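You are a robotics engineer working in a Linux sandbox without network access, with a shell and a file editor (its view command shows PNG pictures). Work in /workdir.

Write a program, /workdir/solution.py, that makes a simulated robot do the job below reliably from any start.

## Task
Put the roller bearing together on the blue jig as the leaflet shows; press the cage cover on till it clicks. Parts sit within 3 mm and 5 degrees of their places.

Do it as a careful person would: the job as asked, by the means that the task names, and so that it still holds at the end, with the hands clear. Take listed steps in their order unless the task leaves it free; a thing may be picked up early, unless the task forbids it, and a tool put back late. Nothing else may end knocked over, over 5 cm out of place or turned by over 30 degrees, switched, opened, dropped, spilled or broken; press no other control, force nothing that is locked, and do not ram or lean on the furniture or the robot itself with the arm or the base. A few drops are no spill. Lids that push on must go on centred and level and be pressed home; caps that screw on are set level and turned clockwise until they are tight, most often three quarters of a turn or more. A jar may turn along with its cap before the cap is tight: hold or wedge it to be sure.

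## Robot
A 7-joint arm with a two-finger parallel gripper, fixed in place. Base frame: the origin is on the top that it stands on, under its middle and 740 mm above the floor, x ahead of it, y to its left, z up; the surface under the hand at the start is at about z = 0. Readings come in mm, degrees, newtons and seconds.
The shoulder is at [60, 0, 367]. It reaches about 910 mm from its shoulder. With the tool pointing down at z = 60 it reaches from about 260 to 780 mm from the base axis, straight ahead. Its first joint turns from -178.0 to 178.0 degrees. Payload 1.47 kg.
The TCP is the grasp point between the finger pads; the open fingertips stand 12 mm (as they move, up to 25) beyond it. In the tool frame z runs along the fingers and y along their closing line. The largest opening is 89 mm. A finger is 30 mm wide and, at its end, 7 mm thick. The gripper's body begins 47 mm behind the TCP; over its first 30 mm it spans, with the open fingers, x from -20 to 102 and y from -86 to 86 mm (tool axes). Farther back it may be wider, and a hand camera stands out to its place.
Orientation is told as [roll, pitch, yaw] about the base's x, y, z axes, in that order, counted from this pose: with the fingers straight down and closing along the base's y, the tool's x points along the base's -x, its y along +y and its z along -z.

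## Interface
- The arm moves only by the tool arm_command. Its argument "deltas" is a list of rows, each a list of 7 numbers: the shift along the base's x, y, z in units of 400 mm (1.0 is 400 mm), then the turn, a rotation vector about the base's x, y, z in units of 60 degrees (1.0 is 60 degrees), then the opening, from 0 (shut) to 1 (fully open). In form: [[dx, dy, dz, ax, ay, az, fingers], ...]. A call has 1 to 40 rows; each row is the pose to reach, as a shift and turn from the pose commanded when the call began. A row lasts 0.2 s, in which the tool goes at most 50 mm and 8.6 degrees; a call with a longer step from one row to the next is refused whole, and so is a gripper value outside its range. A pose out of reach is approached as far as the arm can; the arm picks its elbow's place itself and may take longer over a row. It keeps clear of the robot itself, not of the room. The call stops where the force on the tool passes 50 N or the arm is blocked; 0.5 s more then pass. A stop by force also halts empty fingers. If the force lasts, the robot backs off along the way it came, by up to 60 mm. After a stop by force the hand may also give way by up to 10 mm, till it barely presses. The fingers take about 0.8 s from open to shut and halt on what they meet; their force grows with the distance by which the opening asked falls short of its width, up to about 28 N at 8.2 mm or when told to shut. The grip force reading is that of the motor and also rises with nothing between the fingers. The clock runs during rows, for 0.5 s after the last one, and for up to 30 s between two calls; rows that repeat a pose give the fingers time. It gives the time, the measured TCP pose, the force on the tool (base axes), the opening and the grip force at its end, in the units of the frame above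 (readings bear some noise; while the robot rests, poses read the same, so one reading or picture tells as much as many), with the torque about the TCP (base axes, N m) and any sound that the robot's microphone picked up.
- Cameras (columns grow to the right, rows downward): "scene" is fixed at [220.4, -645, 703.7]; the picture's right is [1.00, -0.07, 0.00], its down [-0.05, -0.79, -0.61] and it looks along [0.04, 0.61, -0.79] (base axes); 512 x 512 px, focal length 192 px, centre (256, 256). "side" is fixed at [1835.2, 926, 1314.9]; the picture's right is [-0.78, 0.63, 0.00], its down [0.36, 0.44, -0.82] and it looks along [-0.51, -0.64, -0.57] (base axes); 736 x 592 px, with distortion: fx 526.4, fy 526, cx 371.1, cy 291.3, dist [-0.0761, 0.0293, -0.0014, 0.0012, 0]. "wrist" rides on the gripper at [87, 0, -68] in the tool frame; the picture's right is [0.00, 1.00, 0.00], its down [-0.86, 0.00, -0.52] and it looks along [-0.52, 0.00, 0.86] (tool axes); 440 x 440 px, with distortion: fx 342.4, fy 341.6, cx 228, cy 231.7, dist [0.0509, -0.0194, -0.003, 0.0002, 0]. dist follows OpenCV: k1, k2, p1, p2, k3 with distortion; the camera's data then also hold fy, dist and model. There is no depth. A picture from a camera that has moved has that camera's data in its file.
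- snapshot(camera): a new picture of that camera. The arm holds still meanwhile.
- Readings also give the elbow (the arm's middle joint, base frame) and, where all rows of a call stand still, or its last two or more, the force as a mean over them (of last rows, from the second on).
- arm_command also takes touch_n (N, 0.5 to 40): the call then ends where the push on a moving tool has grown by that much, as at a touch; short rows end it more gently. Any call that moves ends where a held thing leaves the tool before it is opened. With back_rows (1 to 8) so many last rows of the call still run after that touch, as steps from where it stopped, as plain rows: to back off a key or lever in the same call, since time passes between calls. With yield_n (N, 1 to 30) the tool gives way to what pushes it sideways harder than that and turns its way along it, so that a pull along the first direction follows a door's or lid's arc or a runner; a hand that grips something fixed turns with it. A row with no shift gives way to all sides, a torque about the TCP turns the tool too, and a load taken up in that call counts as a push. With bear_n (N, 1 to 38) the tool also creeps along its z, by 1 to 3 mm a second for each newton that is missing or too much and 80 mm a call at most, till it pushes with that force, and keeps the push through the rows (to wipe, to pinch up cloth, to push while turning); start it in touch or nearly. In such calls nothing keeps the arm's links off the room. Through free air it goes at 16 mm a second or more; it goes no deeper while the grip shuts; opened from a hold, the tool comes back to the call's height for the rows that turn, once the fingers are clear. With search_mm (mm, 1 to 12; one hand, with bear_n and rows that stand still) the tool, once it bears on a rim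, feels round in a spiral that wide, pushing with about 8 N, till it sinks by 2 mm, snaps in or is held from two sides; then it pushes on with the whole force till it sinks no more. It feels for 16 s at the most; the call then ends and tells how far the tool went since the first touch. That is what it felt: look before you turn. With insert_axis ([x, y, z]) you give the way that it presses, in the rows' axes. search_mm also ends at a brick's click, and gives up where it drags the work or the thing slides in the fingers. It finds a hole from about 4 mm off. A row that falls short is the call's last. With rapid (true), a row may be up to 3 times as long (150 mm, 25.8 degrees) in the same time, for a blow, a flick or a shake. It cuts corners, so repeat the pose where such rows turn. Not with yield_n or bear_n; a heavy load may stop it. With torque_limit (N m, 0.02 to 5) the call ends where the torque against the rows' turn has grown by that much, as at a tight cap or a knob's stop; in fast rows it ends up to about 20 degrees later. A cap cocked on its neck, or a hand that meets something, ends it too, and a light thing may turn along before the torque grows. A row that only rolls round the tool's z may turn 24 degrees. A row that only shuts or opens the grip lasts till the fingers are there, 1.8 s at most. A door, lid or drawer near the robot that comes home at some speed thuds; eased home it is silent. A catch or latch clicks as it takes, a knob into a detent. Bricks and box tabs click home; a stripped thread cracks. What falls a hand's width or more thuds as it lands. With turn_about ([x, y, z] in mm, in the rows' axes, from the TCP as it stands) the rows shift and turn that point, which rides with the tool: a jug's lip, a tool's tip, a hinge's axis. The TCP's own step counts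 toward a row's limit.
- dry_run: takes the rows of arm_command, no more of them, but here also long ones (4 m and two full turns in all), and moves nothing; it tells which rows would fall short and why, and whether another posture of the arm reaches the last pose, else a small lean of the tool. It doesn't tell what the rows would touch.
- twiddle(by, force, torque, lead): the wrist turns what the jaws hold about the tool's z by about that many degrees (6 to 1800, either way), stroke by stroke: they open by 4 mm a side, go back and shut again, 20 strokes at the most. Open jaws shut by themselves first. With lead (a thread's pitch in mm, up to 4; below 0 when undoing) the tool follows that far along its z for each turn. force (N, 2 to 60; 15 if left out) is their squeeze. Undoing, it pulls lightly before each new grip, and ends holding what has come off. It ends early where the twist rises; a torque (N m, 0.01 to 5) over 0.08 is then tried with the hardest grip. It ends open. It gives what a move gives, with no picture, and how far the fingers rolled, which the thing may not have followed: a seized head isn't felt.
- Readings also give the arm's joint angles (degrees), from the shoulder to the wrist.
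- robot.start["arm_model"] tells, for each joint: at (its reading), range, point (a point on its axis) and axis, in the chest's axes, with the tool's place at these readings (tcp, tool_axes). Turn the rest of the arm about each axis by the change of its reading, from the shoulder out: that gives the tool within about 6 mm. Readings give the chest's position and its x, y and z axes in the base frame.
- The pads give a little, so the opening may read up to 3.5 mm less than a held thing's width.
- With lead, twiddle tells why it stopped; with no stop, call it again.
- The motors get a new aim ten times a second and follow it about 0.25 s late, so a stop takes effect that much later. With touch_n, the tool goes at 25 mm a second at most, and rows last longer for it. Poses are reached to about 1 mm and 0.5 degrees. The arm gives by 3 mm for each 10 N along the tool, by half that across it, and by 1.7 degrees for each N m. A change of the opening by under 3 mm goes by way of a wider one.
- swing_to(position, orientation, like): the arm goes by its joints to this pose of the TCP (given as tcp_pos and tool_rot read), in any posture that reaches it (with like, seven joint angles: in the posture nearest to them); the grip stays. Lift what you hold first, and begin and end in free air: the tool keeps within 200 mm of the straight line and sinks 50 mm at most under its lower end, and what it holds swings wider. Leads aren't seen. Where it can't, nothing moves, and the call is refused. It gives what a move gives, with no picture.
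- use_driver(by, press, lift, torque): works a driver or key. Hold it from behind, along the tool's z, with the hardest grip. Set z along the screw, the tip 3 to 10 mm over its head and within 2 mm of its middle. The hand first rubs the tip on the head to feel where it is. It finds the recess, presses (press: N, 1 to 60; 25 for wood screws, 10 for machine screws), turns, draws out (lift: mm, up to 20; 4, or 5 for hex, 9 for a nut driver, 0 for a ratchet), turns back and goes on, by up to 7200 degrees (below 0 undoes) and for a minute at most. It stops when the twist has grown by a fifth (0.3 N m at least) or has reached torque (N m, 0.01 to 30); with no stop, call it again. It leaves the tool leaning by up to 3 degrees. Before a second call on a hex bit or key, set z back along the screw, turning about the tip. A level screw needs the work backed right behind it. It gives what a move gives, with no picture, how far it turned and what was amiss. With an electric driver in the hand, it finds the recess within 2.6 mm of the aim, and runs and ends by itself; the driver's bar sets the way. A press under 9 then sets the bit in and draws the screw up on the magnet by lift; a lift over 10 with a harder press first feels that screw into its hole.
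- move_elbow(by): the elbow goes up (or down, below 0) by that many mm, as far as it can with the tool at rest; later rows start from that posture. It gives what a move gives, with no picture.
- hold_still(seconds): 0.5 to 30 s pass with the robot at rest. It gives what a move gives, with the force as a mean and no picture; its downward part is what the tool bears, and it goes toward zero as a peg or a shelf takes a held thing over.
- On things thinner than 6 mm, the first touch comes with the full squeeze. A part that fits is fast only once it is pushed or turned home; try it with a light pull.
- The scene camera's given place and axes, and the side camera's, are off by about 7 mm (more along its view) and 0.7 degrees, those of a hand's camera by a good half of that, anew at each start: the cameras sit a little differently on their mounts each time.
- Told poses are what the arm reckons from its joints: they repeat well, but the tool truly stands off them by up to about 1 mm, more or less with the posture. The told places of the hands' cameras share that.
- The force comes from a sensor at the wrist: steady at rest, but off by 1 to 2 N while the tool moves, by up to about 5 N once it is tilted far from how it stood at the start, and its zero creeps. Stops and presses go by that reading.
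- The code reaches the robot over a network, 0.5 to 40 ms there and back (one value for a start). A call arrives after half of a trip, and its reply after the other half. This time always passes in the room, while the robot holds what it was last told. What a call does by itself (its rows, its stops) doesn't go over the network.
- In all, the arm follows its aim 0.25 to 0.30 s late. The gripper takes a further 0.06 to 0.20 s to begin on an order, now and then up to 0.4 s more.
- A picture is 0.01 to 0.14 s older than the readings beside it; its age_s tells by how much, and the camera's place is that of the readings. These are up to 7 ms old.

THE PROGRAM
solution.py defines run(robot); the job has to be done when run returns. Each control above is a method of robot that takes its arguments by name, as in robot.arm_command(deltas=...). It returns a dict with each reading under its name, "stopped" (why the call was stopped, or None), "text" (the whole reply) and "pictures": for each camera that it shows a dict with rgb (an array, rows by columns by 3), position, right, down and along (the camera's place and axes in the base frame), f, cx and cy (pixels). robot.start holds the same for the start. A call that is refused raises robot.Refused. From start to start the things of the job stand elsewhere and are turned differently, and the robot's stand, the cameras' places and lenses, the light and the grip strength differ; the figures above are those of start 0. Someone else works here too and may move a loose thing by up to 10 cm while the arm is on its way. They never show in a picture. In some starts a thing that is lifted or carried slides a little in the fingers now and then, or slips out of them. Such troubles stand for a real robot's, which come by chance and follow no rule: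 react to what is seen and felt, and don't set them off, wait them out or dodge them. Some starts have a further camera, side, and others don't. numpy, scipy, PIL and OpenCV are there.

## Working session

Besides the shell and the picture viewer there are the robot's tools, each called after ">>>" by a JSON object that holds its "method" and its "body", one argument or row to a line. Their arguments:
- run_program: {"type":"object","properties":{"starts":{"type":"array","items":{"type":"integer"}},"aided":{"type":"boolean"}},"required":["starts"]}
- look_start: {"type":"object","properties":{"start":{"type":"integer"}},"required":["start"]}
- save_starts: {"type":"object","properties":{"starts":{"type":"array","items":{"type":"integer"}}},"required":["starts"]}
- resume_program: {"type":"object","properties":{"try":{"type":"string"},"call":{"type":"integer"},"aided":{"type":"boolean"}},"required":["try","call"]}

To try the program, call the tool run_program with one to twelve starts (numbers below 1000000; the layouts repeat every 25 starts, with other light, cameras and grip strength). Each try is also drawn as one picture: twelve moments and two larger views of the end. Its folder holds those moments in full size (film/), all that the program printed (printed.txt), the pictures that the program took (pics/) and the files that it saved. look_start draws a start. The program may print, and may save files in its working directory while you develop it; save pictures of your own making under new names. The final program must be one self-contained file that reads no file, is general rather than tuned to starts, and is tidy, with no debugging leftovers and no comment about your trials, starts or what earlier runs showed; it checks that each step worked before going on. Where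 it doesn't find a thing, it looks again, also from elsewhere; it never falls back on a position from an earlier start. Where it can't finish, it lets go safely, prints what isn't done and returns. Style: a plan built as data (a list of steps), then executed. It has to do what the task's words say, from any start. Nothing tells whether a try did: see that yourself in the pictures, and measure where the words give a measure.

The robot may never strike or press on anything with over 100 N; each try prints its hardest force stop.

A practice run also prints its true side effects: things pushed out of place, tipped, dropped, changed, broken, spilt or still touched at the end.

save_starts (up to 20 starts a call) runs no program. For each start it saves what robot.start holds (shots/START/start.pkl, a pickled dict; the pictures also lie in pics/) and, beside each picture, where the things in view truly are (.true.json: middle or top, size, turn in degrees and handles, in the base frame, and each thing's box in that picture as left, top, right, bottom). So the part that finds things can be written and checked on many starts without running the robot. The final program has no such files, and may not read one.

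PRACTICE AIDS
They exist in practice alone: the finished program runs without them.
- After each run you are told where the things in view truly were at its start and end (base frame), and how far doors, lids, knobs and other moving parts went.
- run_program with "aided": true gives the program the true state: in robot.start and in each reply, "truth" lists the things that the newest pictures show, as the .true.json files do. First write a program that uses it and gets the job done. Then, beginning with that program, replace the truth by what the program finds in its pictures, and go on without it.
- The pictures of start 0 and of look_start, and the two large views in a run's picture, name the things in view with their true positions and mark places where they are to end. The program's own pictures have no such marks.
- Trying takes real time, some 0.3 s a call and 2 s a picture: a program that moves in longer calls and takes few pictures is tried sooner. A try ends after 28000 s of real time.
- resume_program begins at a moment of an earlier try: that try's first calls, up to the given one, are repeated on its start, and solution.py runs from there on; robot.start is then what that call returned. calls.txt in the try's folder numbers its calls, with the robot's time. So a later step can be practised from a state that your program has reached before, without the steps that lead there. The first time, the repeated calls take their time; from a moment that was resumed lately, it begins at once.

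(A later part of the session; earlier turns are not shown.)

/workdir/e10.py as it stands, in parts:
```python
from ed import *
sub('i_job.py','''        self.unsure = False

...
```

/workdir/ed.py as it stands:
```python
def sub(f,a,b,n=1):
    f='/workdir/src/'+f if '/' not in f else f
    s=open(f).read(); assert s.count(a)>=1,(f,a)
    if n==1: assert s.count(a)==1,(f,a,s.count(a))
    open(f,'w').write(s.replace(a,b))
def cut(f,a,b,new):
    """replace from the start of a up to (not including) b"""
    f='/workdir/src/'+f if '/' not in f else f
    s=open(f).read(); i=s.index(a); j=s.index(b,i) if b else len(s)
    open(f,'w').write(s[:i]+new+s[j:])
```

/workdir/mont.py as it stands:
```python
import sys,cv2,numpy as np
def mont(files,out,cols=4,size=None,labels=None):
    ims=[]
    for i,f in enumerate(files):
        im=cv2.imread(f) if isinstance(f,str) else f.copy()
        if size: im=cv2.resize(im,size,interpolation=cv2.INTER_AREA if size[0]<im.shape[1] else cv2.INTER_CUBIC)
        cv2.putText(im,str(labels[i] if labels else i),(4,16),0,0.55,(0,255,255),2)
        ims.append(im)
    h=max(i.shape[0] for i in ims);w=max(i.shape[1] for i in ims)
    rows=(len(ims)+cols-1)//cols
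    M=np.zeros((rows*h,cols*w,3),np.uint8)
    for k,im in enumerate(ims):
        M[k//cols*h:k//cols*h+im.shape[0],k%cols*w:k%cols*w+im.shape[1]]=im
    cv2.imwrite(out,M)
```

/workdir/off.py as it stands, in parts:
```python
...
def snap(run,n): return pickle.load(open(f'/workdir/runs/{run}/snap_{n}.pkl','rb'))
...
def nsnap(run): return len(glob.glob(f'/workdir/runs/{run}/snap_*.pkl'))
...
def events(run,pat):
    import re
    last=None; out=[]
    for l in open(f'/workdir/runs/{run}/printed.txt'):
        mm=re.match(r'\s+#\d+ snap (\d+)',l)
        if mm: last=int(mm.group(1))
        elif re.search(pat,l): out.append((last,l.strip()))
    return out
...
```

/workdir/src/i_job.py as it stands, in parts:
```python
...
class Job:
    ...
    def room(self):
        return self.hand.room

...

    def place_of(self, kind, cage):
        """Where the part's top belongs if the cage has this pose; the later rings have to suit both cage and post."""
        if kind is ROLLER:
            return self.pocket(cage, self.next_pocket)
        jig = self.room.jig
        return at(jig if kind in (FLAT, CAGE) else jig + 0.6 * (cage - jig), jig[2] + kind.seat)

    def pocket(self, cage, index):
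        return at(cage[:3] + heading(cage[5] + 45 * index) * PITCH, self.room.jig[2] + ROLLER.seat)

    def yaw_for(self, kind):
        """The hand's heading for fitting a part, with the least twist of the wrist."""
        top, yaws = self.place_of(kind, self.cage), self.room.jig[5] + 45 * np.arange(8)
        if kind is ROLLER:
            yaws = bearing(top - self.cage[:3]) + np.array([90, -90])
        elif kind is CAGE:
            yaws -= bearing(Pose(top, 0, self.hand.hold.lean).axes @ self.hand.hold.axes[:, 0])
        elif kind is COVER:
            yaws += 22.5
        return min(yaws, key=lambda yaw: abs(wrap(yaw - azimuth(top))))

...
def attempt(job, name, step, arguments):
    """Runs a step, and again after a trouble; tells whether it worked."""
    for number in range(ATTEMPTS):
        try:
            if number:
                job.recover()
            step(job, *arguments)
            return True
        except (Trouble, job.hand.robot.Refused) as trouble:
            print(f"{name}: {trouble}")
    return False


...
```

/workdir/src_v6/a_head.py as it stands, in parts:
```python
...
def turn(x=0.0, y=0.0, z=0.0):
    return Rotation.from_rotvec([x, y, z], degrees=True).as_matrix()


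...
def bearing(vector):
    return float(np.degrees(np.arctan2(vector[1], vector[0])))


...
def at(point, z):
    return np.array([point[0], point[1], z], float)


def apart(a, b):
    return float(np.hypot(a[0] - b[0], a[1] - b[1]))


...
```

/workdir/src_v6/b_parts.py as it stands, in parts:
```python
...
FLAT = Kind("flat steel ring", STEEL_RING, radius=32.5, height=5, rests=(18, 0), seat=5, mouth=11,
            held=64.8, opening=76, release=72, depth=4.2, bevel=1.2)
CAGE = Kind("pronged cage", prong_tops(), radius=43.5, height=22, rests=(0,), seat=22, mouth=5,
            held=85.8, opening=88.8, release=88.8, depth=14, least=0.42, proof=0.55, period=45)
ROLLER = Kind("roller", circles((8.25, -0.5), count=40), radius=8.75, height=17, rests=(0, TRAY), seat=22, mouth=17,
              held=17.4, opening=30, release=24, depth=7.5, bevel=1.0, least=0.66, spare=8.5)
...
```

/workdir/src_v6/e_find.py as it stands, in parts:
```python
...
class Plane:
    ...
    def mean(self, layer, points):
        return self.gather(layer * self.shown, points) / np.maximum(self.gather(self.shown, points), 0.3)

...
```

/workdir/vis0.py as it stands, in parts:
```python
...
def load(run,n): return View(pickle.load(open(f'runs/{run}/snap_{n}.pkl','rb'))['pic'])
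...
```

View /workdir/v/a.png

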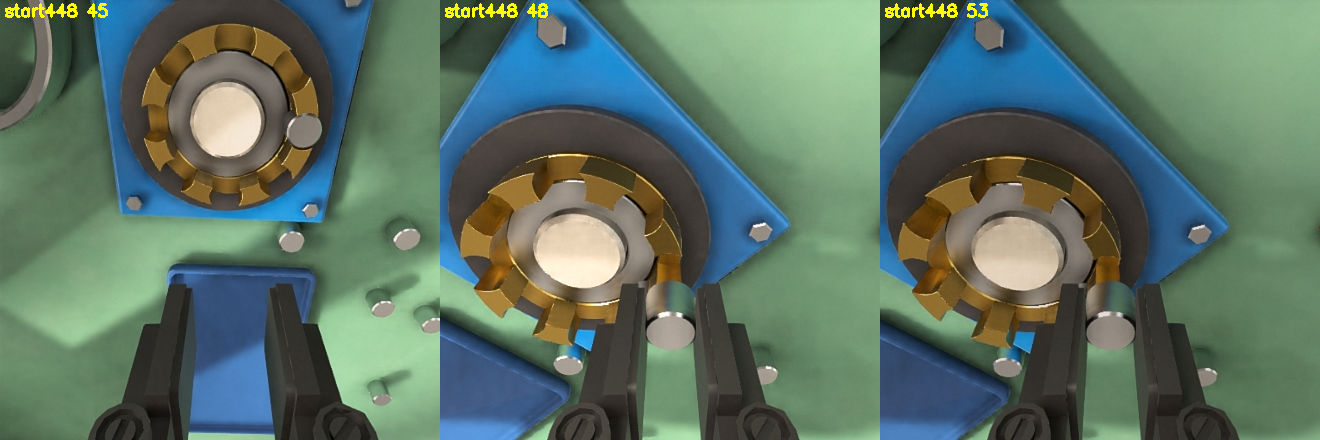

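```bash
cd /workdir; cat > t52.py <<'EOF'
from off import *
import re
runs=[r for r in sorted(os.listdir('runs')) if r[:3] in ('035','036','037')]
rows=[]
for run in runs:
    ev=events(run,r'^   cage|^   hold roller|seated pronged')
    if len(ev)<10: continue
    N=nsnap(run)
    S={n:snap(run,n) for n in range(34,N+1)}
    fin=[t for t in S[N]['truth'] if 'ribbed' in t['name']]
    if not fin: continue
    c0=np.array(fin[0]['centre'])
    jt=np.mean([t['centre'][:2] for s in S.values() for t in s['truth'] or [] if ('flat' in t['name'] or 'ribbed' in t['name']) and apart(t['centre'],c0)<3 and t['centre'][2]<40],0)
    prev=None; held=None
    for n,l in ev:
        if l.startswith('hold'): held=n; continue
        e=np.array(re.findall(r'\[([^\]]*)\]',l)[0].split(),float); sc=float(l.split()[-1])
        if n==held and prev is not None:
            s=S[n]; cg=[t['centre'] for t in s['truth'] if 'pronged' in t['name']]
            if not cg: continue
            yaw=s['last']['tool_rot'][2]+180
            R=turn(z=yaw)[:2,:2]
            rows.append(np.r_[(cg[0][:2]-jt)@R,e[:2]@R,prev[:2]@R,sc])
        elif n!=held: prev=e
A=np.array(rows); np.save('t52.npy',A); print(len(A))
T,H,P=A[:,:2],A[:,2:4],A[:,4:6]
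for name,e in (('none',0*T),('hand',H),('prev',P),('mean',(H+P)/2),('.8mean',.4*(H+P)),('.6mean',.3*(H+P)),('.6hand',.6*H),('.8prev',.8*P)):
    r=e-T; d=np.linalg.norm(r,axis=1); print(name,r.mean(0),r.std(0),np.percentile(d,[50,90,99,100]))
print('H-P',(H-P).mean(0),(H-P).std(0))
EOF
python t52.py
```

```text
263
none [ 0.92 -1.29] [15.51 12.64] [  1.     1.41 145.17 146.17]
hand [ 1.4  -1.36] [15.49 12.66] [  0.69   1.25 145.52 146.4 ]
prev [ 1.31 -1.38] [15.52 12.67] [  0.61   1.22 145.6  146.57]
mean [ 1.35 -1.37] [15.5  12.67] [  0.6    1.13 145.56 146.48]
.8mean [ 1.27 -1.35] [15.5  12.66] [  0.55   0.98 145.48 146.42]
.6mean [ 1.18 -1.34] [15.5  12.65] [  0.55   1.01 145.4  146.36]
.6hand [ 1.21 -1.33] [15.49 12.65] [  0.56   1.03 145.38 146.31]
.8prev [ 1.23 -1.36] [15.51 12.66] [  0.56   1.06 145.51 146.49]
H-P [0.09 0.02] [0.3  0.37]
```

```bash
cd /workdir; python - <<'EOF'
import numpy as np
np.set_printoptions(precision=2,suppress=True,linewidth=200)
A=np.load('t52.npy'); A=A[np.linalg.norm(A[:,:2],axis=1)<4]; print(len(A))
T,H,P=A[:,:2],A[:,2:4],A[:,4:6]
for name,e in (('none',0*T),('hand',H),('prev',P),('mean',(H+P)/2),('.8mean',.4*(H+P)),('.7mean',.35*(H+P)),('.6mean',.3*(H+P)),('.6hand',.6*H),('.7hand',.7*H),('.8prev',.8*P)):
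    r=e-T; d=np.linalg.norm(r,axis=1); print(name,r.mean(0),r.std(0),np.percentile(d,[50,90,99,100]))
print(H.mean(0),P.mean(0),T.mean(0))
EOF
```

```text
258
none [-0.25 -0.  ] [0.7 0.7] [1.   1.41 1.88 2.18]
hand [ 0.22 -0.08] [0.5  0.55] [0.68 1.19 1.62 1.79]
prev [ 0.13 -0.1 ] [0.5  0.52] [0.6  1.08 1.65 1.88]
mean [ 0.18 -0.09] [0.47 0.5 ] [0.59 1.08 1.51 1.83]
.8mean [ 0.09 -0.07] [0.44 0.46] [0.54 0.94 1.37 1.59]
.7mean [ 0.05 -0.06] [0.44 0.45] [0.53 0.95 1.36 1.53]
.6mean [ 0.   -0.05] [0.45 0.46] [0.54 0.97 1.38 1.6 ]
.6hand [ 0.03 -0.05] [0.45 0.47] [0.55 1.   1.39 1.68]
.7hand [ 0.08 -0.06] [0.44 0.47] [0.54 0.98 1.44 1.61]
.8prev [ 0.05 -0.08] [0.46 0.47] [0.56 0.99 1.39 1.63]
[ 0.48 -0.08] [ 0.38 -0.09] [0.25 0.  ]
```

```bash
cd /workdir; cat > e11.py <<'EOF'
from ed import *
cut('i_job.py','''    def place_of(self, kind, cage):''','''    def pocket(self''','''    def place_of(self, kind, cage):
        """Where the part's top belongs. The cage has little play, so its measured offset counts only in part."""
        jig, share = self.room.jig, 0 if kind in (FLAT, CAGE) else 0.65
        cage = np.r_[jig[:2] + share * (cage - jig)[:2], cage[2:]]
        return self.pocket(cage, self.next_pocket) if kind is ROLLER else at(cage, jig[2] + kind.seat)

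''')
sub('i_job.py','''yaws = bearing(top - self.cage[:3]) + np.array([90, -90])''','''yaws = self.cage[5] + 45 * self.next_pocket + np.array([90, -90])''')
EOF
python e11.py; ./mk.sh
for d in runs/0[23]*; do if ! grep -q inject $d/printed.txt; then n=$(grep -c '^==' $d/printed.txt); if [ $n -gt 10 ]; then echo "$(basename $d) $(grep -h 'slipped' $d/printed.txt | cut -d: -f1 | tr '\n' ';')"; fi; fi; done | awk '{n++; if(NF>1){print; k++}} END{print k" of "n}'
```

```text
1542 solution.py
022_start226 set the cage round it;stand roller 4 in a pocket;stand roller 8 in a pocket;
022_start229 press the cage cover on;
022_start237 stand roller 1 in a pocket;stand roller 6 in a pocket;
022_start246 press the cage cover on;
032_start317 press the cage cover on;
032_start318 stand roller 3 in a pocket;press the cage cover on;
032_start319 lay the flat steel ring over the post;stand roller 7 in a pocket;press the cage cover on;press the cage cover on;
032_start320 lay the flat steel ring over the post;press the cage cover on;press the cage cover on;lower the outer ring over the rollers;
032_start323 stand roller 4 in a pocket;stand roller 6 in a pocket;
035_start426 stand roller 1 in a pocket;stand roller 4 in a pocket;stand roller 6 in a pocket;
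035_start428 press the cage cover on;
035_start429 press the cage cover on;
035_start431 stand roller 7 in a pocket;lower the inner ring between the rollers;
035_start434 lower the outer ring over the rollers;
035_start446 stand roller 7 in a pocket;press the cage cover on;press the cage cover on;
036_start426 stand roller 2 in a pocket;
036_start429 press the cage cover on;
037_start445 lay the flat steel ring over the post;
037_start447 set the cage round it;
19 of 50
```

```bash
cd /workdir; cat > e12.py <<'EOF'
from ed import *
sub('i_job.py','''    """Runs a step, and again after a trouble; tells whether it worked."""''','''    """Runs a step, and again after a trouble, a refused call or a failed reckoning; tells whether it worked."""''')
sub('i_job.py','''except (Trouble, job.hand.robot.Refused) as trouble:''','''except Exception as trouble:''')
EOF
python e12.py
cat > mk.sh <<'EOF'
#!/bin/bash
# mk.sh [final|body]
cd /workdir
if [ "$1" = final ]; then cat src/[a-z]_*.py | grep -v '^ *print("   \|^ *print("==' > solution.py
elif [ "$1" = body ]; then cat src/[a-z]_*.py body.py src/dev.py > solution.py
else cat src/[a-z]_*.py src/dev.py > solution.py; fi
python -m py_compile solution.py && wc -l solution.py
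EOF
./mk.sh final; grep -n 'print(' solution.py; awk 'length>120{print FILENAME":"FNR": "length}' solution.py; python -m pyflakes solution.py 2>&1 | head; python - <<'EOF'
import re,ast
s=open('/workdir/solution.py').read(); t=ast.parse(s)
names=set()
for n in ast.walk(t):
    if isinstance(n,(ast.FunctionDef,ast.ClassDef)): names.add(n.name)
    elif isinstance(n,ast.Name) and isinstance(n.ctx,ast.Store): names.add(n.id)
    elif isinstance(n,ast.Attribute) and isinstance(n.ctx,ast.Store): names.add(n.attr)
    elif isinstance(n,ast.alias): names.add(n.asname or n.name)
    elif isinstance(n,ast.arg): names.add(n.arg)
loads={n.id for n in ast.walk(t) if isinstance(n,ast.Name) and isinstance(n.ctx,ast.Load)}|{n.attr for n in ast.walk(t) if isinstance(n,ast.Attribute) and isinstance(n.ctx,ast.Load)}
print(sorted(names-loads))
for f in ast.walk(t):
    if isinstance(f,ast.FunctionDef):
        st={n.id for n in ast.walk(f) if isinstance(n,ast.Name) and isinstance(n.ctx,ast.Store)}|{a.arg for a in f.args.args}
        ld={n.id for n in ast.walk(f) if isinstance(n,ast.Name) and isinstance(n.ctx,ast.Load)}
        if st-ld-{'_','self','cls'}: print(f.name,st-ld)
EOF
grep -n 'open(\|pickle\|truth\|robot.start' solution.py
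```

```text
1457 solution.py
1445:            print(f"{name}: {trouble}")
1453:            print("Not done:", "; ".join(name for name, _, _ in PLAN[number:]))
1457:    print("The bearing is assembled.")
python3.13: No module named pyflakes
['_', '__init__', 'run']
231:        self.reading = robot.start
233:        self.opening = min(WIDEST, robot.start["grip_width"])
```

>>> {"method": "run_program", "body": {
  "starts": [501,502,503,504,505,506,507,508,509,510,511,512],
  "aided": false
}}

```text
start 501: the program ran to its end; ended at 494 s after 414 calls; force stops 0; side effects: none; picture: runs/038_start501/film.png
truly, at the start (base frame, mm): flat steel ring middle [614.0, -258.0, 21.0], turned 1.0 degrees; pronged cage middle [325.0, -104.0, 11.0], turned -83.0 degrees; ribbed inner ring middle [458.0, -386.0, 11.0], turned 164.0 degrees; large outer ring middle [672.0, -107.0, 14.0], turned -66.0 degrees; bearing roller middle [410.0, -123.0, 9.0], turned -40.0 degrees; bearing roller middle [228.0, -427.0, 9.0], turned -42.0 degrees; bearing roller middle [509.0, -126.0, 9.0], turned -179.0 degrees; bearing roller middle [354.0, -408.0, 9.0], turned -173.0 degrees; bearing roller middle [579.0, -388.0, 9.0], turned 137.0 degrees; cage cover middle [729.0, -256.0, 20.0], turned 1.0 degrees; leaflet middle [453.0, 92.0, 133.0], turned -2.0 degrees; ring rest middle [679.0, -257.0, 9.0], turned 1.0 degrees; shallow tray middle [201.0, -259.0, 6.0], turned -3.0 degrees
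truly, at the end (base frame, mm): flat steel ring middle [450.0, -241.0, 25.0], turned -29.0 degrees; pronged cage middle [450.0, -241.0, 33.0], turned -89.0 degrees; ribbed inner ring middle [450.0, -241.0, 38.0], turned 165.0 degrees; large outer ring middle [451.0, -242.0, 36.0], turned -97.0 degrees; bearing roller middle [450.0, -204.0, 36.0], turned -24.0 degrees; bearing roller middle [425.0, -268.0, 36.0], turned -11.0 degrees; bearing roller middle [476.0, -215.0, 36.0], turned 137.0 degrees; bearing roller middle [423.0, -215.0, 36.0], turned -23.0 degrees; bearing roller middle [451.0, -278.0, 36.0], turned -113.0 degrees; cage cover middle [450.0, -241.0, 47.0], turned -36.0 degrees; shallow tray middle [201.0, -259.0, 6.0], turned -3.0 degrees; leaflet middle [453.0, 92.0, 133.0], turned -2.0 degrees; ring rest middle [679.0, -257.0, 9.0], turned 1.0 degrees
The bearing is assembled.

start 502: the program ran to its end; ended at 565 s after 484 calls; force stops 0; side effects: none; picture: runs/038_start502/film.png
truly, at the start (base frame, mm): flat steel ring middle [667.0, 232.0, 21.0], turned 37.0 degrees; pronged cage middle [416.0, 217.0, 11.0], turned 134.0 degrees; ribbed inner ring middle [535.0, 351.0, 11.0], turned -157.0 degrees; large outer ring middle [672.0, 459.0, 14.0], turned 49.0 degrees; bearing roller middle [234.0, 90.0, 9.0], turned 132.0 degrees; bearing roller middle [607.0, 43.0, 9.0], turned -122.0 degrees; bearing roller middle [294.0, 8.0, 9.0], turned 60.0 degrees; bearing roller middle [632.0, -41.0, 9.0], turned -154.0 degrees; bearing roller middle [325.0, 115.0, 9.0], turned 149.0 degrees; bearing roller middle [452.0, -249.0, 9.0], turned 167.0 degrees; bearing roller middle [402.0, -95.0, 13.0], turned -123.0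 degrees; bearing roller middle [318.0, -20.0, 9.0], turned 19.0 degrees; cage cover middle [759.0, 301.0, 20.0], turned 37.0 degrees; shallow tray middle [376.0, -58.0, 6.0], turned 45.0 degrees
truly, at the end (base frame, mm): flat steel ring middle [523.0, 113.0, 25.0], turned 7.0 degrees; pronged cage middle [524.0, 113.0, 33.0], turned 90.0 degrees; ribbed inner ring middle [524.0, 114.0, 38.0], turned 159.0 degrees; large outer ring middle [525.0, 114.0, 36.0], turned 4.0 degrees; bearing roller middle [524.0, 151.0, 36.0], turned 162.0 degrees; bearing roller middle [524.0, 76.0, 36.0], turned -78.0 degrees; bearing roller middle [551.0, 140.0, 36.0], turned 31.0 degrees; bearing roller middle [487.0, 114.0, 36.0], turned -64.0 degrees; bearing roller middle [550.0, 87.0, 36.0], turned 164.0 degrees; bearing roller middle [498.0, 87.0, 36.0], turned 146.0 degrees; bearing roller middle [561.0, 113.0, 36.0], turned -62.0 degrees; bearing roller middle [498.0, 140.0, 36.0], turned 94.0 degrees; cage cover middle [524.0, 113.0, 47.0], turned 45.0 degrees; shallow tray middle [377.0, -57.0, 6.0], turned 45.0 degrees; leaflet middle [288.0, 346.0, 133.0], turned 48.0 degrees; ring rest middle [719.0, 271.0, 9.0], turned 37.0 degrees
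lower the inner ring between the rollers: the part slipped out of the fingers
The bearing is assembled.

start 503: the program ran to its end; ended at 561 s after 481 calls; force stops 0; side effects: none; picture: runs/038_start503/film.png
truly, at the start (base frame, mm): flat steel ring middle [563.0, 77.0, 21.0], turned 18.0 degrees; pronged cage middle [225.0, 355.0, 11.0], turned -122.0 degrees; ribbed inner ring middle [502.0, 358.0, 11.0], turned -130.0 degrees; large outer ring middle [699.0, 402.0, 14.0], turned 96.0 degrees; bearing roller middle [318.0, 326.0, 9.0], turned -168.0 degrees; bearing roller middle [21.0, 366.0, 9.0], turned 112.0 degrees; bearing roller middle [212.0, 220.0, 13.0], turned -131.0 degrees; bearing roller middle [317.0, 108.0, 9.0], turned -98.0 degrees; bearing roller middle [350.0, 72.0, 9.0], turned 2.0 degrees; bearing roller middle [386.0, 361.0, 9.0], turned 77.0 degrees; cage cover middle [672.0, 113.0, 20.0], turned 18.0 degrees; ring rest middle [624.0, 98.0, 9.0], turned 18.0 degrees
truly, at the end (base frame, mm): flat steel ring middle [401.0, 209.0, 25.0], turned 47.0 degrees; pronged cage middle [401.0, 209.0, 33.0], turned 179.0 degrees; ribbed inner ring middle [401.0, 210.0, 38.0], turned -130.0 degrees; large outer ring middle [401.0, 209.0, 36.0], turned -158.0 degrees; bearing roller middle [402.0, 246.0, 36.0], turned 148.0 degrees; bearing roller middle [438.0, 208.0, 36.0], turned -85.0 degrees; bearing roller middle [427.0, 182.0, 36.0], turned 122.0 degrees; bearing roller middle [428.0, 235.0, 36.0], turned -15.0 degrees; cage cover middle [401.0, 209.0, 47.0], turned 26.0 degrees; shallow tray middle [163.0, 211.0, 6.0], turned -5.0 degrees; ring rest middle [624.0, 98.0, 9.0], turned 18.0 degrees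; leaflet middle [385.0, 544.0, 133.0], turned -1.0 degrees
stand roller 3 in a pocket: the part slipped out of the fingers
The bearing is assembled.

start 504: the program ran to its end; ended at 514 s after 426 calls; force stops 0; side effects: none; picture: runs/038_start504/film.png
truly, at the start (base frame, mm): flat steel ring middle [655.0, 271.0, 21.0], turned 49.0 degrees; pronged cage middle [251.0, 129.0, 11.0], turned 0.0 degrees; ribbed inner ring middle [522.0, 314.0, 11.0], turned -90.0 degrees; large outer ring middle [571.0, 443.0, 14.0], turned 137.0 degrees; bearing roller middle [581.0, 72.0, 9.0], turned -156.0 degrees; bearing roller middle [419.0, 234.0, 9.0], turned 82.0 degrees; bearing roller middle [554.0, 35.0, 9.0], turned -23.0 degrees; bearing roller middle [723.0, 157.0, 9.0], turned 145.0 degrees; bearing roller middle [366.0, 190.0, 9.0], turned 154.0 degrees; bearing roller middle [494.0, -134.0, 9.0], turned 48.0 degrees; bearing roller middle [308.0, 27.0, 13.0], turned 114.0 degrees; bearing roller middle [361.0, 254.0, 9.0], turned -24.0 degrees; cage cover middle [730.0, 359.0, 20.0], turned 49.0 degrees; shallow tray middle [360.0, 20.0, 6.0], turned 48.0 degrees; leaflet middle [300.0, 436.0, 133.0], turned 43.0 degrees
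truly, at the end (base frame, mm): flat steel ring middle [523.0, 184.0, 25.0], turned 4.0 degrees; pronged cage middle [524.0, 185.0, 33.0], turned -45.0 degrees; ribbed inner ring middle [524.0, 184.0, 38.0], turned -146.0 degrees; large outer ring middle [525.0, 185.0, 36.0], turned 106.0 degrees; bearing roller middle [487.0, 184.0, 36.0], turned -111.0 degrees; bearing roller middle [524.0, 221.0, 36.0], turned 34.0 degrees; bearing roller middle [498.0, 158.0, 36.0], turned -68.0 degrees; bearing roller middle [524.0, 147.0, 36.0], turned 129.0 degrees; bearing roller middle [550.0, 211.0, 36.0], turned 78.0 degrees; bearing roller middle [498.0, 210.0, 36.0], turned 107.0 degrees; bearing roller middle [551.0, 158.0, 36.0], turned 145.0 degrees; bearing roller middle [562.0, 185.0, 36.0], turned 21.0 degrees; cage cover middle [524.0, 185.0, 47.0], turned 13.0 degrees; shallow tray middle [360.0, 20.0, 6.0], turned 48.0 degrees; leaflet middle [300.0, 436.0, 133.0], turned 43.0 degrees; ring rest middle [697.0, 321.0, 9.0], turned 49.0 degrees
The bearing is assembled.

start 505: the program ran to its end; ended at 517 s after 450 calls; force stops 0; side effects: none; picture: runs/038_start505/film.png
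truly, at the start (base frame, mm): flat steel ring middle [641.0, 300.0, 21.0], turned 11.0 degrees; pronged cage middle [293.0, 234.0, 11.0], turned 113.0 degrees; ribbed inner ring middle [522.0, 379.0, 11.0], turned -113.0 degrees; large outer ring middle [590.0, 549.0, 14.0], turned 77.0 degrees; bearing roller middle [552.0, 128.0, 9.0], turned -77.0 degrees; bearing roller middle [392.0, -114.0, 9.0], turned -122.0 degrees; bearing roller middle [429.0, 83.0, 13.0], turned -140.0 degrees; bearing roller middle [406.0, 379.0, 9.0], turned -92.0 degrees; bearing roller middle [200.0, -62.0, 9.0], turned -145.0 degrees; bearing roller middle [287.0, 108.0, 9.0], turned -94.0 degrees; bearing roller middle [388.0, 264.0, 9.0], turned 143.0 degrees; bearing roller middle [608.0, 159.0, 9.0], turned -59.0 degrees; cage cover middle [753.0, 323.0, 20.0], turned 11.0 degrees; shallow tray middle [354.0, 39.0, 6.0], turned 42.0 degrees
truly, at the end (base frame, mm): flat steel ring middle [488.0, 220.0, 25.0], turned 41.0 degrees; pronged cage middle [489.0, 220.0, 33.0], turned 135.0 degrees; ribbed inner ring middle [489.0, 220.0, 38.0], turned -112.0 degrees; large outer ring middle [489.0, 221.0, 36.0], turned 108.0 degrees; bearing roller middle [490.0, 183.0, 36.0], turned -31.0 degrees; bearing roller middle [463.0, 246.0, 36.0], turned -62.0 degrees; bearing roller middle [516.0, 193.0, 36.0], turned -110.0 degrees; bearing roller middle [489.0, 257.0, 36.0], turned -93.0 degrees; bearing roller middle [527.0, 220.0, 36.0], turned -54.0 degrees; bearing roller middle [452.0, 219.0, 36.0], turned -35.0 degrees; bearing roller middle [516.0, 246.0, 36.0], turned 54.0 degrees; bearing roller middle [463.0, 193.0, 36.0], turned -119.0 degrees; cage cover middle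 [489.0, 220.0, 47.0], turned 4.0 degrees; shallow tray middle [354.0, 39.0, 6.0], turned 42.0 degrees; leaflet middle [255.0, 452.0, 133.0], turned 45.0 degrees; ring rest middle [704.0, 313.0, 9.0], turned 11.0 degrees
The bearing is assembled.

start 506: the program ran to its end; ended at 511 s after 438 calls; force stops 0; side effects: none; picture: runs/038_start506/film.png
truly, at the start (base frame, mm): flat steel ring middle [628.0, 228.0, 21.0], turned -4.0 degrees; pronged cage middle [252.0, 364.0, 11.0], turned 0.0 degrees; ribbed inner ring middle [448.0, 436.0, 11.0], turned 91.0 degrees; large outer ring middle [676.0, 377.0, 14.0], turned 20.0 degrees; bearing roller middle [173.0, 395.0, 9.0], turned 94.0 degrees; bearing roller middle [356.0, 146.0, 9.0], turned 140.0 degrees; bearing roller middle [131.0, 389.0, 9.0], turned 135.0 degrees; bearing roller middle [544.0, 150.0, 9.0], turned 156.0 degrees; bearing roller middle [188.0, 254.0, 13.0], turned -15.0 degrees; bearing roller middle [521.0, 374.0, 9.0], turned -84.0 degrees; bearing roller middle [332.0, 364.0, 9.0], turned -27.0 degrees; bearing roller middle [74.0, 261.0, 9.0], turned 39.0 degrees; cage cover middle [742.0, 221.0, 20.0], turned -4.0 degrees; shallow tray middle [225.0, 243.0, 6.0], turned 0.0 degrees; ring rest middle [693.0, 224.0, 9.0], turned -4.0 degrees
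truly, at the end (base frame, mm): flat steel ring middle [450.0, 260.0, 25.0], turned 25.0 degrees; pronged cage middle [451.0, 260.0, 33.0], turned 1.0 degrees; ribbed inner ring middle [450.0, 260.0, 38.0], turned 106.0 degrees; large outer ring middle [452.0, 260.0, 36.0], turned 4.0 degrees; bearing roller middle [450.0, 297.0, 36.0], turned 79.0 degrees; bearing roller middle [414.0, 259.0, 36.0], turned -160.0 degrees; bearing roller middle [451.0, 223.0, 36.0], turned 59.0 degrees; bearing roller middle [477.0, 235.0, 36.0], turned -171.0 degrees; bearing roller middle [488.0, 260.0, 36.0], turned 32.0 degrees; bearing roller middle [425.0, 233.0, 36.0], turned -158.0 degrees; bearing roller middle [477.0, 287.0, 36.0], turned -116.0 degrees; bearing roller middle [424.0, 286.0, 36.0], turned -5.0 degrees; cage cover middle [451.0, 260.0, 47.0], turned 34.0 degrees; shallow tray middle [225.0, 243.0, 6.0], turned 0.0 degrees; ring rest middle [693.0, 224.0, 9.0], turned -4.0 degrees; leaflet middle [466.0, 599.0, 133.0], turned -2.0 degrees
The bearing is assembled.

start 507: the program ran to its end; ended at 504 s after 435 calls; force stops 0; side effects: none; picture: runs/038_start507/film.png
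truly, at the start (base frame, mm): flat steel ring middle [682.0, -287.0, 21.0], turned 22.0 degrees; pronged cage middle [377.0, -52.0, 11.0], turned -162.0 degrees; ribbed inner ring middle [601.0, -64.0, 11.0], turned 105.0 degrees; large outer ring middle [805.0, -49.0, 14.0], turned 44.0 degrees; bearing roller middle [505.0, -343.0, 9.0], turned -3.0 degrees; bearing roller middle [485.0, -78.0, 9.0], turned 168.0 degrees; bearing roller middle [472.0, -396.0, 9.0], turned 142.0 degrees; cage cover middle [789.0, -243.0, 20.0], turned 22.0 degrees; leaflet middle [485.0, 129.0, 133.0], turned -3.0 degrees; shallow tray middle [262.0, -196.0, 6.0], turned 4.0 degrees
truly, at the end (base frame, mm): flat steel ring middle [500.0, -190.0, 25.0], turned 36.0 degrees; pronged cage middle [500.0, -191.0, 33.0], turned 180.0 degrees; ribbed inner ring middle [500.0, -191.0, 38.0], turned 60.0 degrees; large outer ring middle [499.0, -192.0, 36.0], turned 59.0 degrees; bearing roller middle [474.0, -217.0, 36.0], turned -19.0 degrees; bearing roller middle [501.0, -154.0, 36.0], turned -114.0 degrees; bearing roller middle [474.0, -164.0, 36.0], turned -147.0 degrees; bearing roller middle [463.0, -191.0, 36.0], turned 97.0 degrees; cage cover middle [500.0, -191.0, 47.0], turned 0.0 degrees; shallow tray middle [262.0, -196.0, 6.0], turned 4.0 degrees; leaflet middle [485.0, 129.0, 133.0], turned -3.0 degrees; ring rest middle [743.0, -262.0, 9.0], turned 22.0 degrees
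The bearing is assembled.

start 508: the program ran to its end; ended at 604 s after 513 calls; force stops 0; side effects: none; picture: runs/038_start508/film.png
truly, at the start (base frame, mm): flat steel ring middle [645.0, 177.0, 21.0], turned 45.0 degrees; pronged cage middle [234.0, 3.0, 11.0], turned -143.0 degrees; ribbed inner ring middle [591.0, 4.0, 11.0], turned -85.0 degrees; large outer ring middle [598.0, 373.0, 14.0], turned -120.0 degrees; bearing roller middle [475.0, -217.0, 9.0], turned 141.0 degrees; bearing roller middle [381.0, 178.0, 9.0], turned -123.0 degrees; bearing roller middle [588.0, 107.0, 9.0], turned 176.0 degrees; bearing roller middle [331.0, 35.0, 9.0], turned -95.0 degrees; bearing roller middle [342.0, -46.0, 13.0], turned 86.0 degrees; bearing roller middle [392.0, -221.0, 9.0], turned -143.0 degrees; bearing roller middle [392.0, -57.0, 13.0], turned -63.0 degrees; bearing roller middle [510.0, -90.0, 9.0], turned -17.0 degrees; cage cover middle [726.0, 258.0, 20.0], turned 45.0 degrees; leaflet middle [288.0, 345.0, 133.0], turned 46.0 degrees; ring rest middle [691.0, 223.0, 9.0], turned 45.0 degrees
truly, at the end (base frame, mm): flat steel ring middle [488.0, 78.0, 25.0], turned 15.0 degrees; pronged cage middle [489.0, 78.0, 33.0], turned -136.0 degrees; ribbed inner ring middle [488.0, 78.0, 38.0], turned -72.0 degrees; large outer ring middle [489.0, 76.0, 36.0], turned -135.0 degrees; bearing roller middle [489.0, 115.0, 36.0], turned -99.0 degrees; bearing roller middle [515.0, 51.0, 36.0], turned 129.0 degrees; bearing roller middle [488.0, 40.0, 36.0], turned -65.0 degrees; bearing roller middle [526.0, 77.0, 36.0], turned 41.0 degrees; bearing roller middle [515.0, 104.0, 36.0], turned -48.0 degrees;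 cage cover middle [489.0, 78.0, 47.0], turned 136.0 degrees; shallow tray middle [328.0, -95.0, 6.0], turned 46.0 degrees; leaflet middle [288.0, 345.0, 133.0], turned 46.0 degrees; ring rest middle [691.0, 223.0, 9.0], turned 45.0 degrees
lay the flat steel ring over the post: the part slipped out of the fingers
stand roller 3 in a pocket: the part slipped out of the fingers
press the cage cover on: the part slipped out of the fingers
lower the outer ring over the rollers: the part slipped out of the fingers
The bearing is assembled.

start 509: the program ran to its end; ended at 568 s after 482 calls; force stops 0; side effects: none; picture: runs/038_start509/film.png
truly, at the start (base frame, mm): flat steel ring middle [254.0, 251.0, 21.0], turned -90.0 degrees; pronged cage middle [407.0, 749.0, 11.0], turned -72.0 degrees; ribbed inner ring middle [136.0, 448.0, 11.0], turned -55.0 degrees; large outer ring middle [395.0, 154.0, 14.0], turned 22.0 degrees; bearing roller middle [88.0, 778.0, 9.0], turned -35.0 degrees; bearing roller middle [378.0, 523.0, 9.0], turned -166.0 degrees; bearing roller middle [132.0, 643.0, 9.0], turned 177.0 degrees; bearing roller middle [383.0, 405.0, 9.0], turned 177.0 degrees; bearing roller middle [141.0, 357.0, 9.0], turned -119.0 degrees; cage cover middle [254.0, 136.0, 20.0], turned -90.0 degrees; ring rest middle [254.0, 186.0, 9.0], turned -90.0 degrees; leaflet middle [595.0, 469.0, 133.0], turned -89.0 degrees; shallow tray middle [243.0, 675.0, 6.0], turned -90.0 degrees
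truly, at the end (base frame, mm): flat steel ring middle [260.0, 450.0, 25.0], turned -121.0 degrees; pronged cage middle [260.0, 449.0, 33.0], turned 180.0 degrees; ribbed inner ring middle [260.0, 450.0, 38.0], turned -40.0 degrees; large outer ring middle [259.0, 451.0, 36.0], turned 49.0 degrees; bearing roller middle [233.0, 423.0, 36.0], turned 154.0 degrees; bearing roller middle [260.0, 412.0, 36.0], turned 8.0 degrees; bearing roller middle [285.0, 423.0, 36.0], turned -81.0 degrees; bearing roller middle [223.0, 449.0, 36.0], turned -76.0 degrees; cage cover middle [260.0, 449.0, 47.0], turned -68.0 degrees; ring rest middle [254.0, 186.0, 9.0], turned -90.0 degrees; shallow tray middle [243.0, 675.0, 6.0], turned -90.0 degrees; leaflet middle [595.0, 469.0, 133.0], turned -89.0 degrees
The bearing is assembled.

start 510: the program ran to its end; ended at 557 s after 480 calls; force stops 0; side effects: none; picture: runs/038_start510/film.png
truly, at the start (base frame, mm): flat steel ring middle [528.0, 332.0, 21.0], turned 65.0 degrees; pronged cage middle [272.0, 352.0, 11.0], turned -11.0 degrees; ribbed inner ring middle [358.0, 434.0, 11.0], turned -153.0 degrees; large outer ring middle [476.0, 572.0, 14.0], turned 153.0 degrees; bearing roller middle [229.0, 261.0, 9.0], turned -96.0 degrees; bearing roller middle [448.0, 166.0, 9.0], turned -83.0 degrees; bearing roller middle [439.0, 117.0, 9.0], turned -107.0 degrees; cage cover middle [576.0, 436.0, 20.0], turned 65.0 degrees; leaflet middle [109.0, 454.0, 133.0], turned 48.0 degrees
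truly, at the end (base frame, mm): flat steel ring middle [347.0, 219.0, 25.0], turned 50.0 degrees; pronged cage middle [346.0, 219.0, 33.0], turned -44.0 degrees; ribbed inner ring middle [347.0, 219.0, 38.0], turned -152.0 degrees; large outer ring middle [346.0, 219.0, 36.0], turned 170.0 degrees; bearing roller middle [372.0, 246.0, 36.0], turned 174.0 degrees; bearing roller middle [346.0, 256.0, 36.0], turned -127.0 degrees; bearing roller middle [373.0, 194.0, 36.0], turned -152.0 degrees; bearing roller middle [384.0, 220.0, 36.0], turned 72.0 degrees; cage cover middle [346.0, 219.0, 47.0], turned 28.0 degrees; ring rest middle [555.0, 391.0, 9.0], turned 65.0 degrees; shallow tray middle [276.0, -27.0, 6.0], turned 55.0 degrees; leaflet middle [109.0, 454.0, 133.0], turned 48.0 degrees
stand roller 8 in a pocket: the arm stopped on its way: out of reach
lower the outer ring over the rollers: the part slipped out of the fingers
The bearing is assembled.

start 511: the program ran to its end; ended at 509 s after 419 calls; force stops 0; side effects: none; picture: runs/038_start511/film.png
truly, at the start (base frame, mm): flat steel ring middle [717.0, 230.0, 21.0], turned 43.0 degrees; pronged cage middle [322.0, 153.0, 11.0], turned -51.0 degrees; ribbed inner ring middle [445.0, 269.0, 11.0], turned -166.0 degrees; large outer ring middle [652.0, 413.0, 14.0], turned 114.0 degrees; bearing roller middle [432.0, -244.0, 9.0], turned 108.0 degrees; bearing roller middle [640.0, 64.0, 9.0], turned -101.0 degrees; bearing roller middle [411.0, 184.0, 9.0], turned 134.0 degrees; bearing roller middle [251.0, 77.0, 9.0], turned 154.0 degrees; bearing roller middle [336.0, -36.0, 9.0], turned -180.0 degrees; bearing roller middle [520.0, -180.0, 9.0], turned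 173.0 degrees; bearing roller middle [265.0, 5.0, 9.0], turned -29.0 degrees; bearing roller middle [693.0, 49.0, 9.0], turned 132.0 degrees; cage cover middle [801.0, 308.0, 20.0], turned 43.0 degrees; shallow tray middle [432.0, -33.0, 6.0], turned 47.0 degrees
truly, at the end (base frame, mm): flat steel ring middle [559.0, 149.0, 25.0], turned 12.0 degrees; pronged cage middle [559.0, 149.0, 33.0], turned 1.0 degrees; ribbed inner ring middle [559.0, 149.0, 38.0], turned 165.0 degrees; large outer ring middle [558.0, 150.0, 36.0], turned 39.0 degrees; bearing roller middle [522.0, 148.0, 36.0], turned -131.0 degrees; cage cover middle [559.0, 149.0, 47.0], turned 19.0 degrees; shallow tray middle [433.0, -29.0, 6.0], turned 47.0 degrees; leaflet middle [360.0, 426.0, 133.0], turned 46.0 degrees; ring rest middle [765.0, 274.0, 9.0], turned 43.0 degrees
The bearing is assembled.

start 512: the program ran to its end; ended at 625 s after 528 calls; force stops 0; side effects: none; picture: runs/038_start512/film.png
truly, at the start (base frame, mm): flat steel ring middle [258.0, -541.0, 21.0], turned -100.0 degrees; pronged cage middle [378.0, -232.0, 11.0], turned 99.0 degrees; ribbed inner ring middle [76.0, -318.0, 11.0], turned 176.0 degrees; large outer ring middle [414.0, -717.0, 14.0], turned -171.0 degrees; bearing roller middle [388.0, -24.0, 9.0], turned -49.0 degrees; bearing roller middle [336.0, -136.0, 9.0], turned -41.0 degrees; bearing roller middle [125.0, -211.0, 9.0], turned -100.0 degrees; bearing roller middle [414.0, -134.0, 9.0], turned 155.0 degrees; bearing roller middle [396.0, -376.0, 9.0], turned -70.0 degrees; cage cover middle [237.0, -654.0, 20.0], turned -100.0 degrees; leaflet middle [578.0, -291.0, 133.0], turned -97.0 degrees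; shallow tray middle [234.0, -112.0, 6.0], turned -97.0 degrees
truly, at the end (base frame, mm): flat steel ring middle [260.0, -350.0, 25.0], turned -56.0 degrees; pronged cage middle [259.0, -350.0, 33.0], turned 45.0 degrees; ribbed inner ring middle [260.0, -349.0, 38.0], turned -139.0 degrees; large outer ring middle [259.0, -349.0, 36.0], turned -141.0 degrees; bearing roller middle [259.0, -387.0, 36.0], turned 162.0 degrees; bearing roller middle [233.0, -376.0, 36.0], turned -71.0 degrees; bearing roller middle [286.0, -323.0, 36.0], turned 153.0 degrees; bearing roller middle [297.0, -350.0, 36.0], turned -99.0 degrees; bearing roller middle [286.0, -376.0, 36.0], turned 86.0 degrees; cage cover middle [259.0, -350.0, 47.0], turned -62.0 degrees; shallow tray middle [234.0, -112.0, 6.0], turned -97.0 degrees; ring rest middle [246.0, -605.0, 9.0], turned -100.0 degrees; leaflet middle [578.0, -291.0, 133.0], turned -97.0 degrees
stand roller 4 in a pocket: the part slipped out of the fingers
The bearing is assembled.
```

```bash
cd /workdir; cat src/[a-z]_*.py | grep -v '^ *print("   \|^ *print("==' | cmp - solution.py && echo "solution.py is the final build"; ls runs/038_start508; ls runs/038_start508/film; ls runs/038_start508/pics | tail -6; tail -5 runs/038_start508/calls.txt | cut -c1-220; cat mont.py
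```

```text
solution.py is the final build
calls.txt
film
film.png
pics
printed.txt
solution.py
00_0s.png
01_23s.png
02_49s.png
03_73s.png
04_129s.png
05_165s.png
06_206s.png
07_260s.png
08_322s.png
09_398s.png
10_495s.png
11_604s.png
522_wrist.json
522_wrist.png
529_wrist.json
529_wrist.png
536_wrist.json
536_wrist.png
509 598.3 s arm_command
510 601.0 s arm_command
511 602.1 s arm_command
512 602.1 s dry_run
513 603.9 s arm_command
import sys,cv2,numpy as np
def mont(files,out,cols=4,size=None,labels=None):
    ims=[]
    for i,f in enumerate(files):
        im=cv2.imread(f) if isinstance(f,str) else f.copy()
        if size: im=cv2.resize(im,size,interpolation=cv2.INTER_AREA if size[0]<im.shape[1] else cv2.INTER_CUBIC)
        cv2.putText(im,str(labels[i] if labels else i),(4,16),0,0.55,(0,255,255),2)
        ims.append(im)
    h=max(i.shape[0] for i in ims);w=max(i.shape[1] for i in ims)
    rows=(len(ims)+cols-1)//cols
    M=np.zeros((rows*h,cols*w,3),np.uint8)
    for k,im in enumerate(ims):
        M[k//cols*h:k//cols*h+im.shape[0],k%cols*w:k%cols*w+im.shape[1]]=im
    cv2.imwrite(out,M)
```

View /workdir/runs/038_start508/film.png

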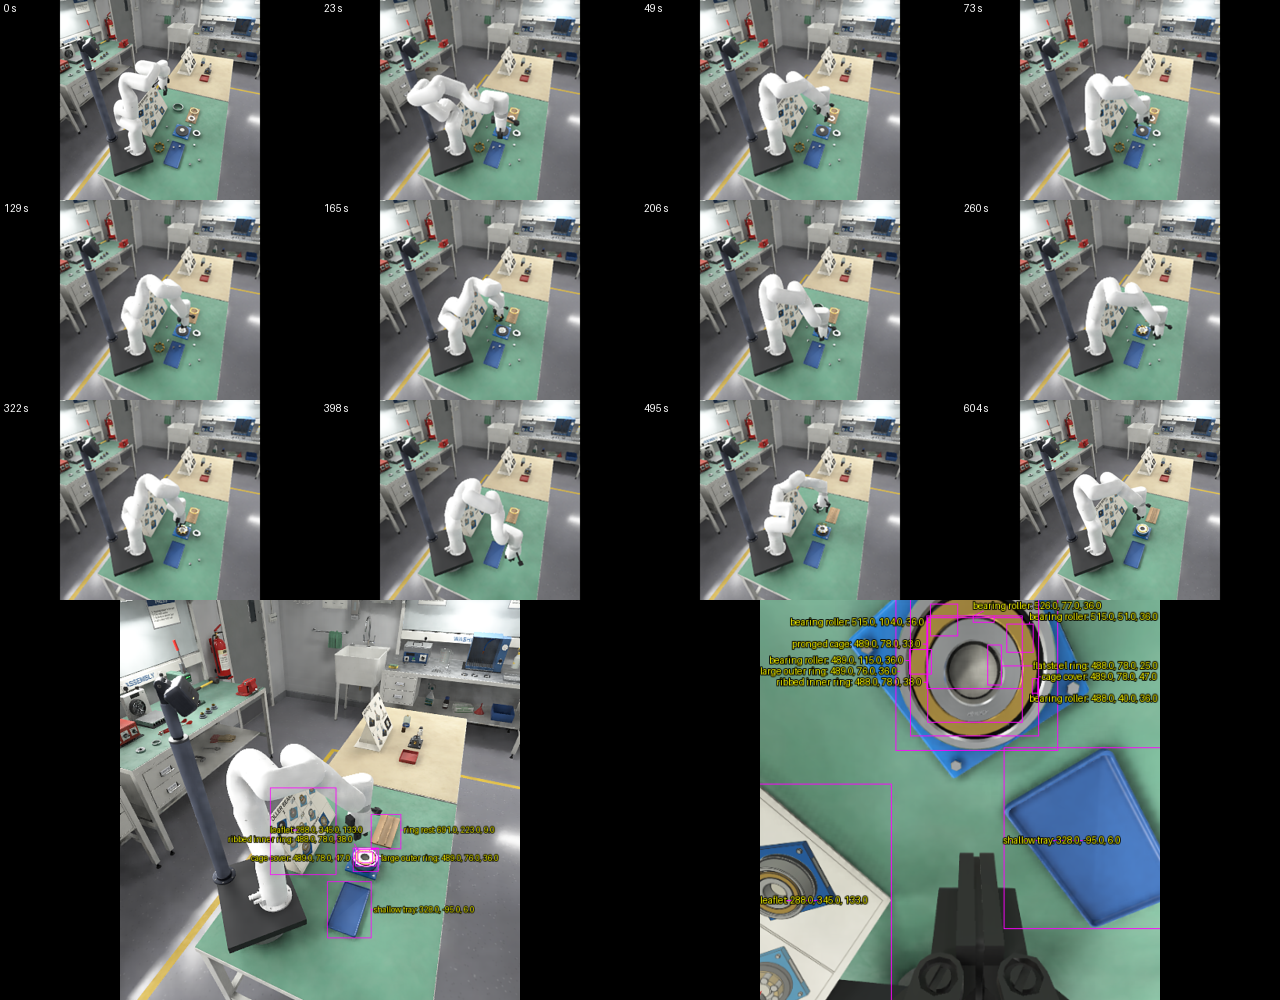

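```bash
cd /workdir; cat > ends.py <<'EOF'
import sys,glob,json,os,cv2,numpy as np
from mont import mont
pre=sys.argv[1]; A=[];L=[]
for d in sorted(glob.glob(f'runs/{pre}_*')):
    fs=sorted(glob.glob(d+'/pics/*_wrist.json'),key=lambda f:int(os.path.basename(f).split('_')[0]))
    J=[json.load(open(f)) for f in fs]
    def aim(j):
        p=np.array(j['position']);a=np.array(j['along']); return p+a*(40-p[2])/a[2]
    last=J[-1]
    sel=[f for f,j in zip(fs,J) if abs(j['position'][2]-last['position'][2])<3 and np.linalg.norm(aim(j)-aim(last))<110 and np.linalg.norm(np.array(j['position'])-last['position'])<110]
    for f,t in ((sel[-3],'a'),(sel[-1],'end')):
        im=cv2.imread(f[:-4]+'png')[0:250,100:350]; A.append(im); L.append(d[-3:]+' '+t)
mont(A,'v/a.png',6,labels=L)
EOF
python ends.py 038
```

```text
(no output)
```

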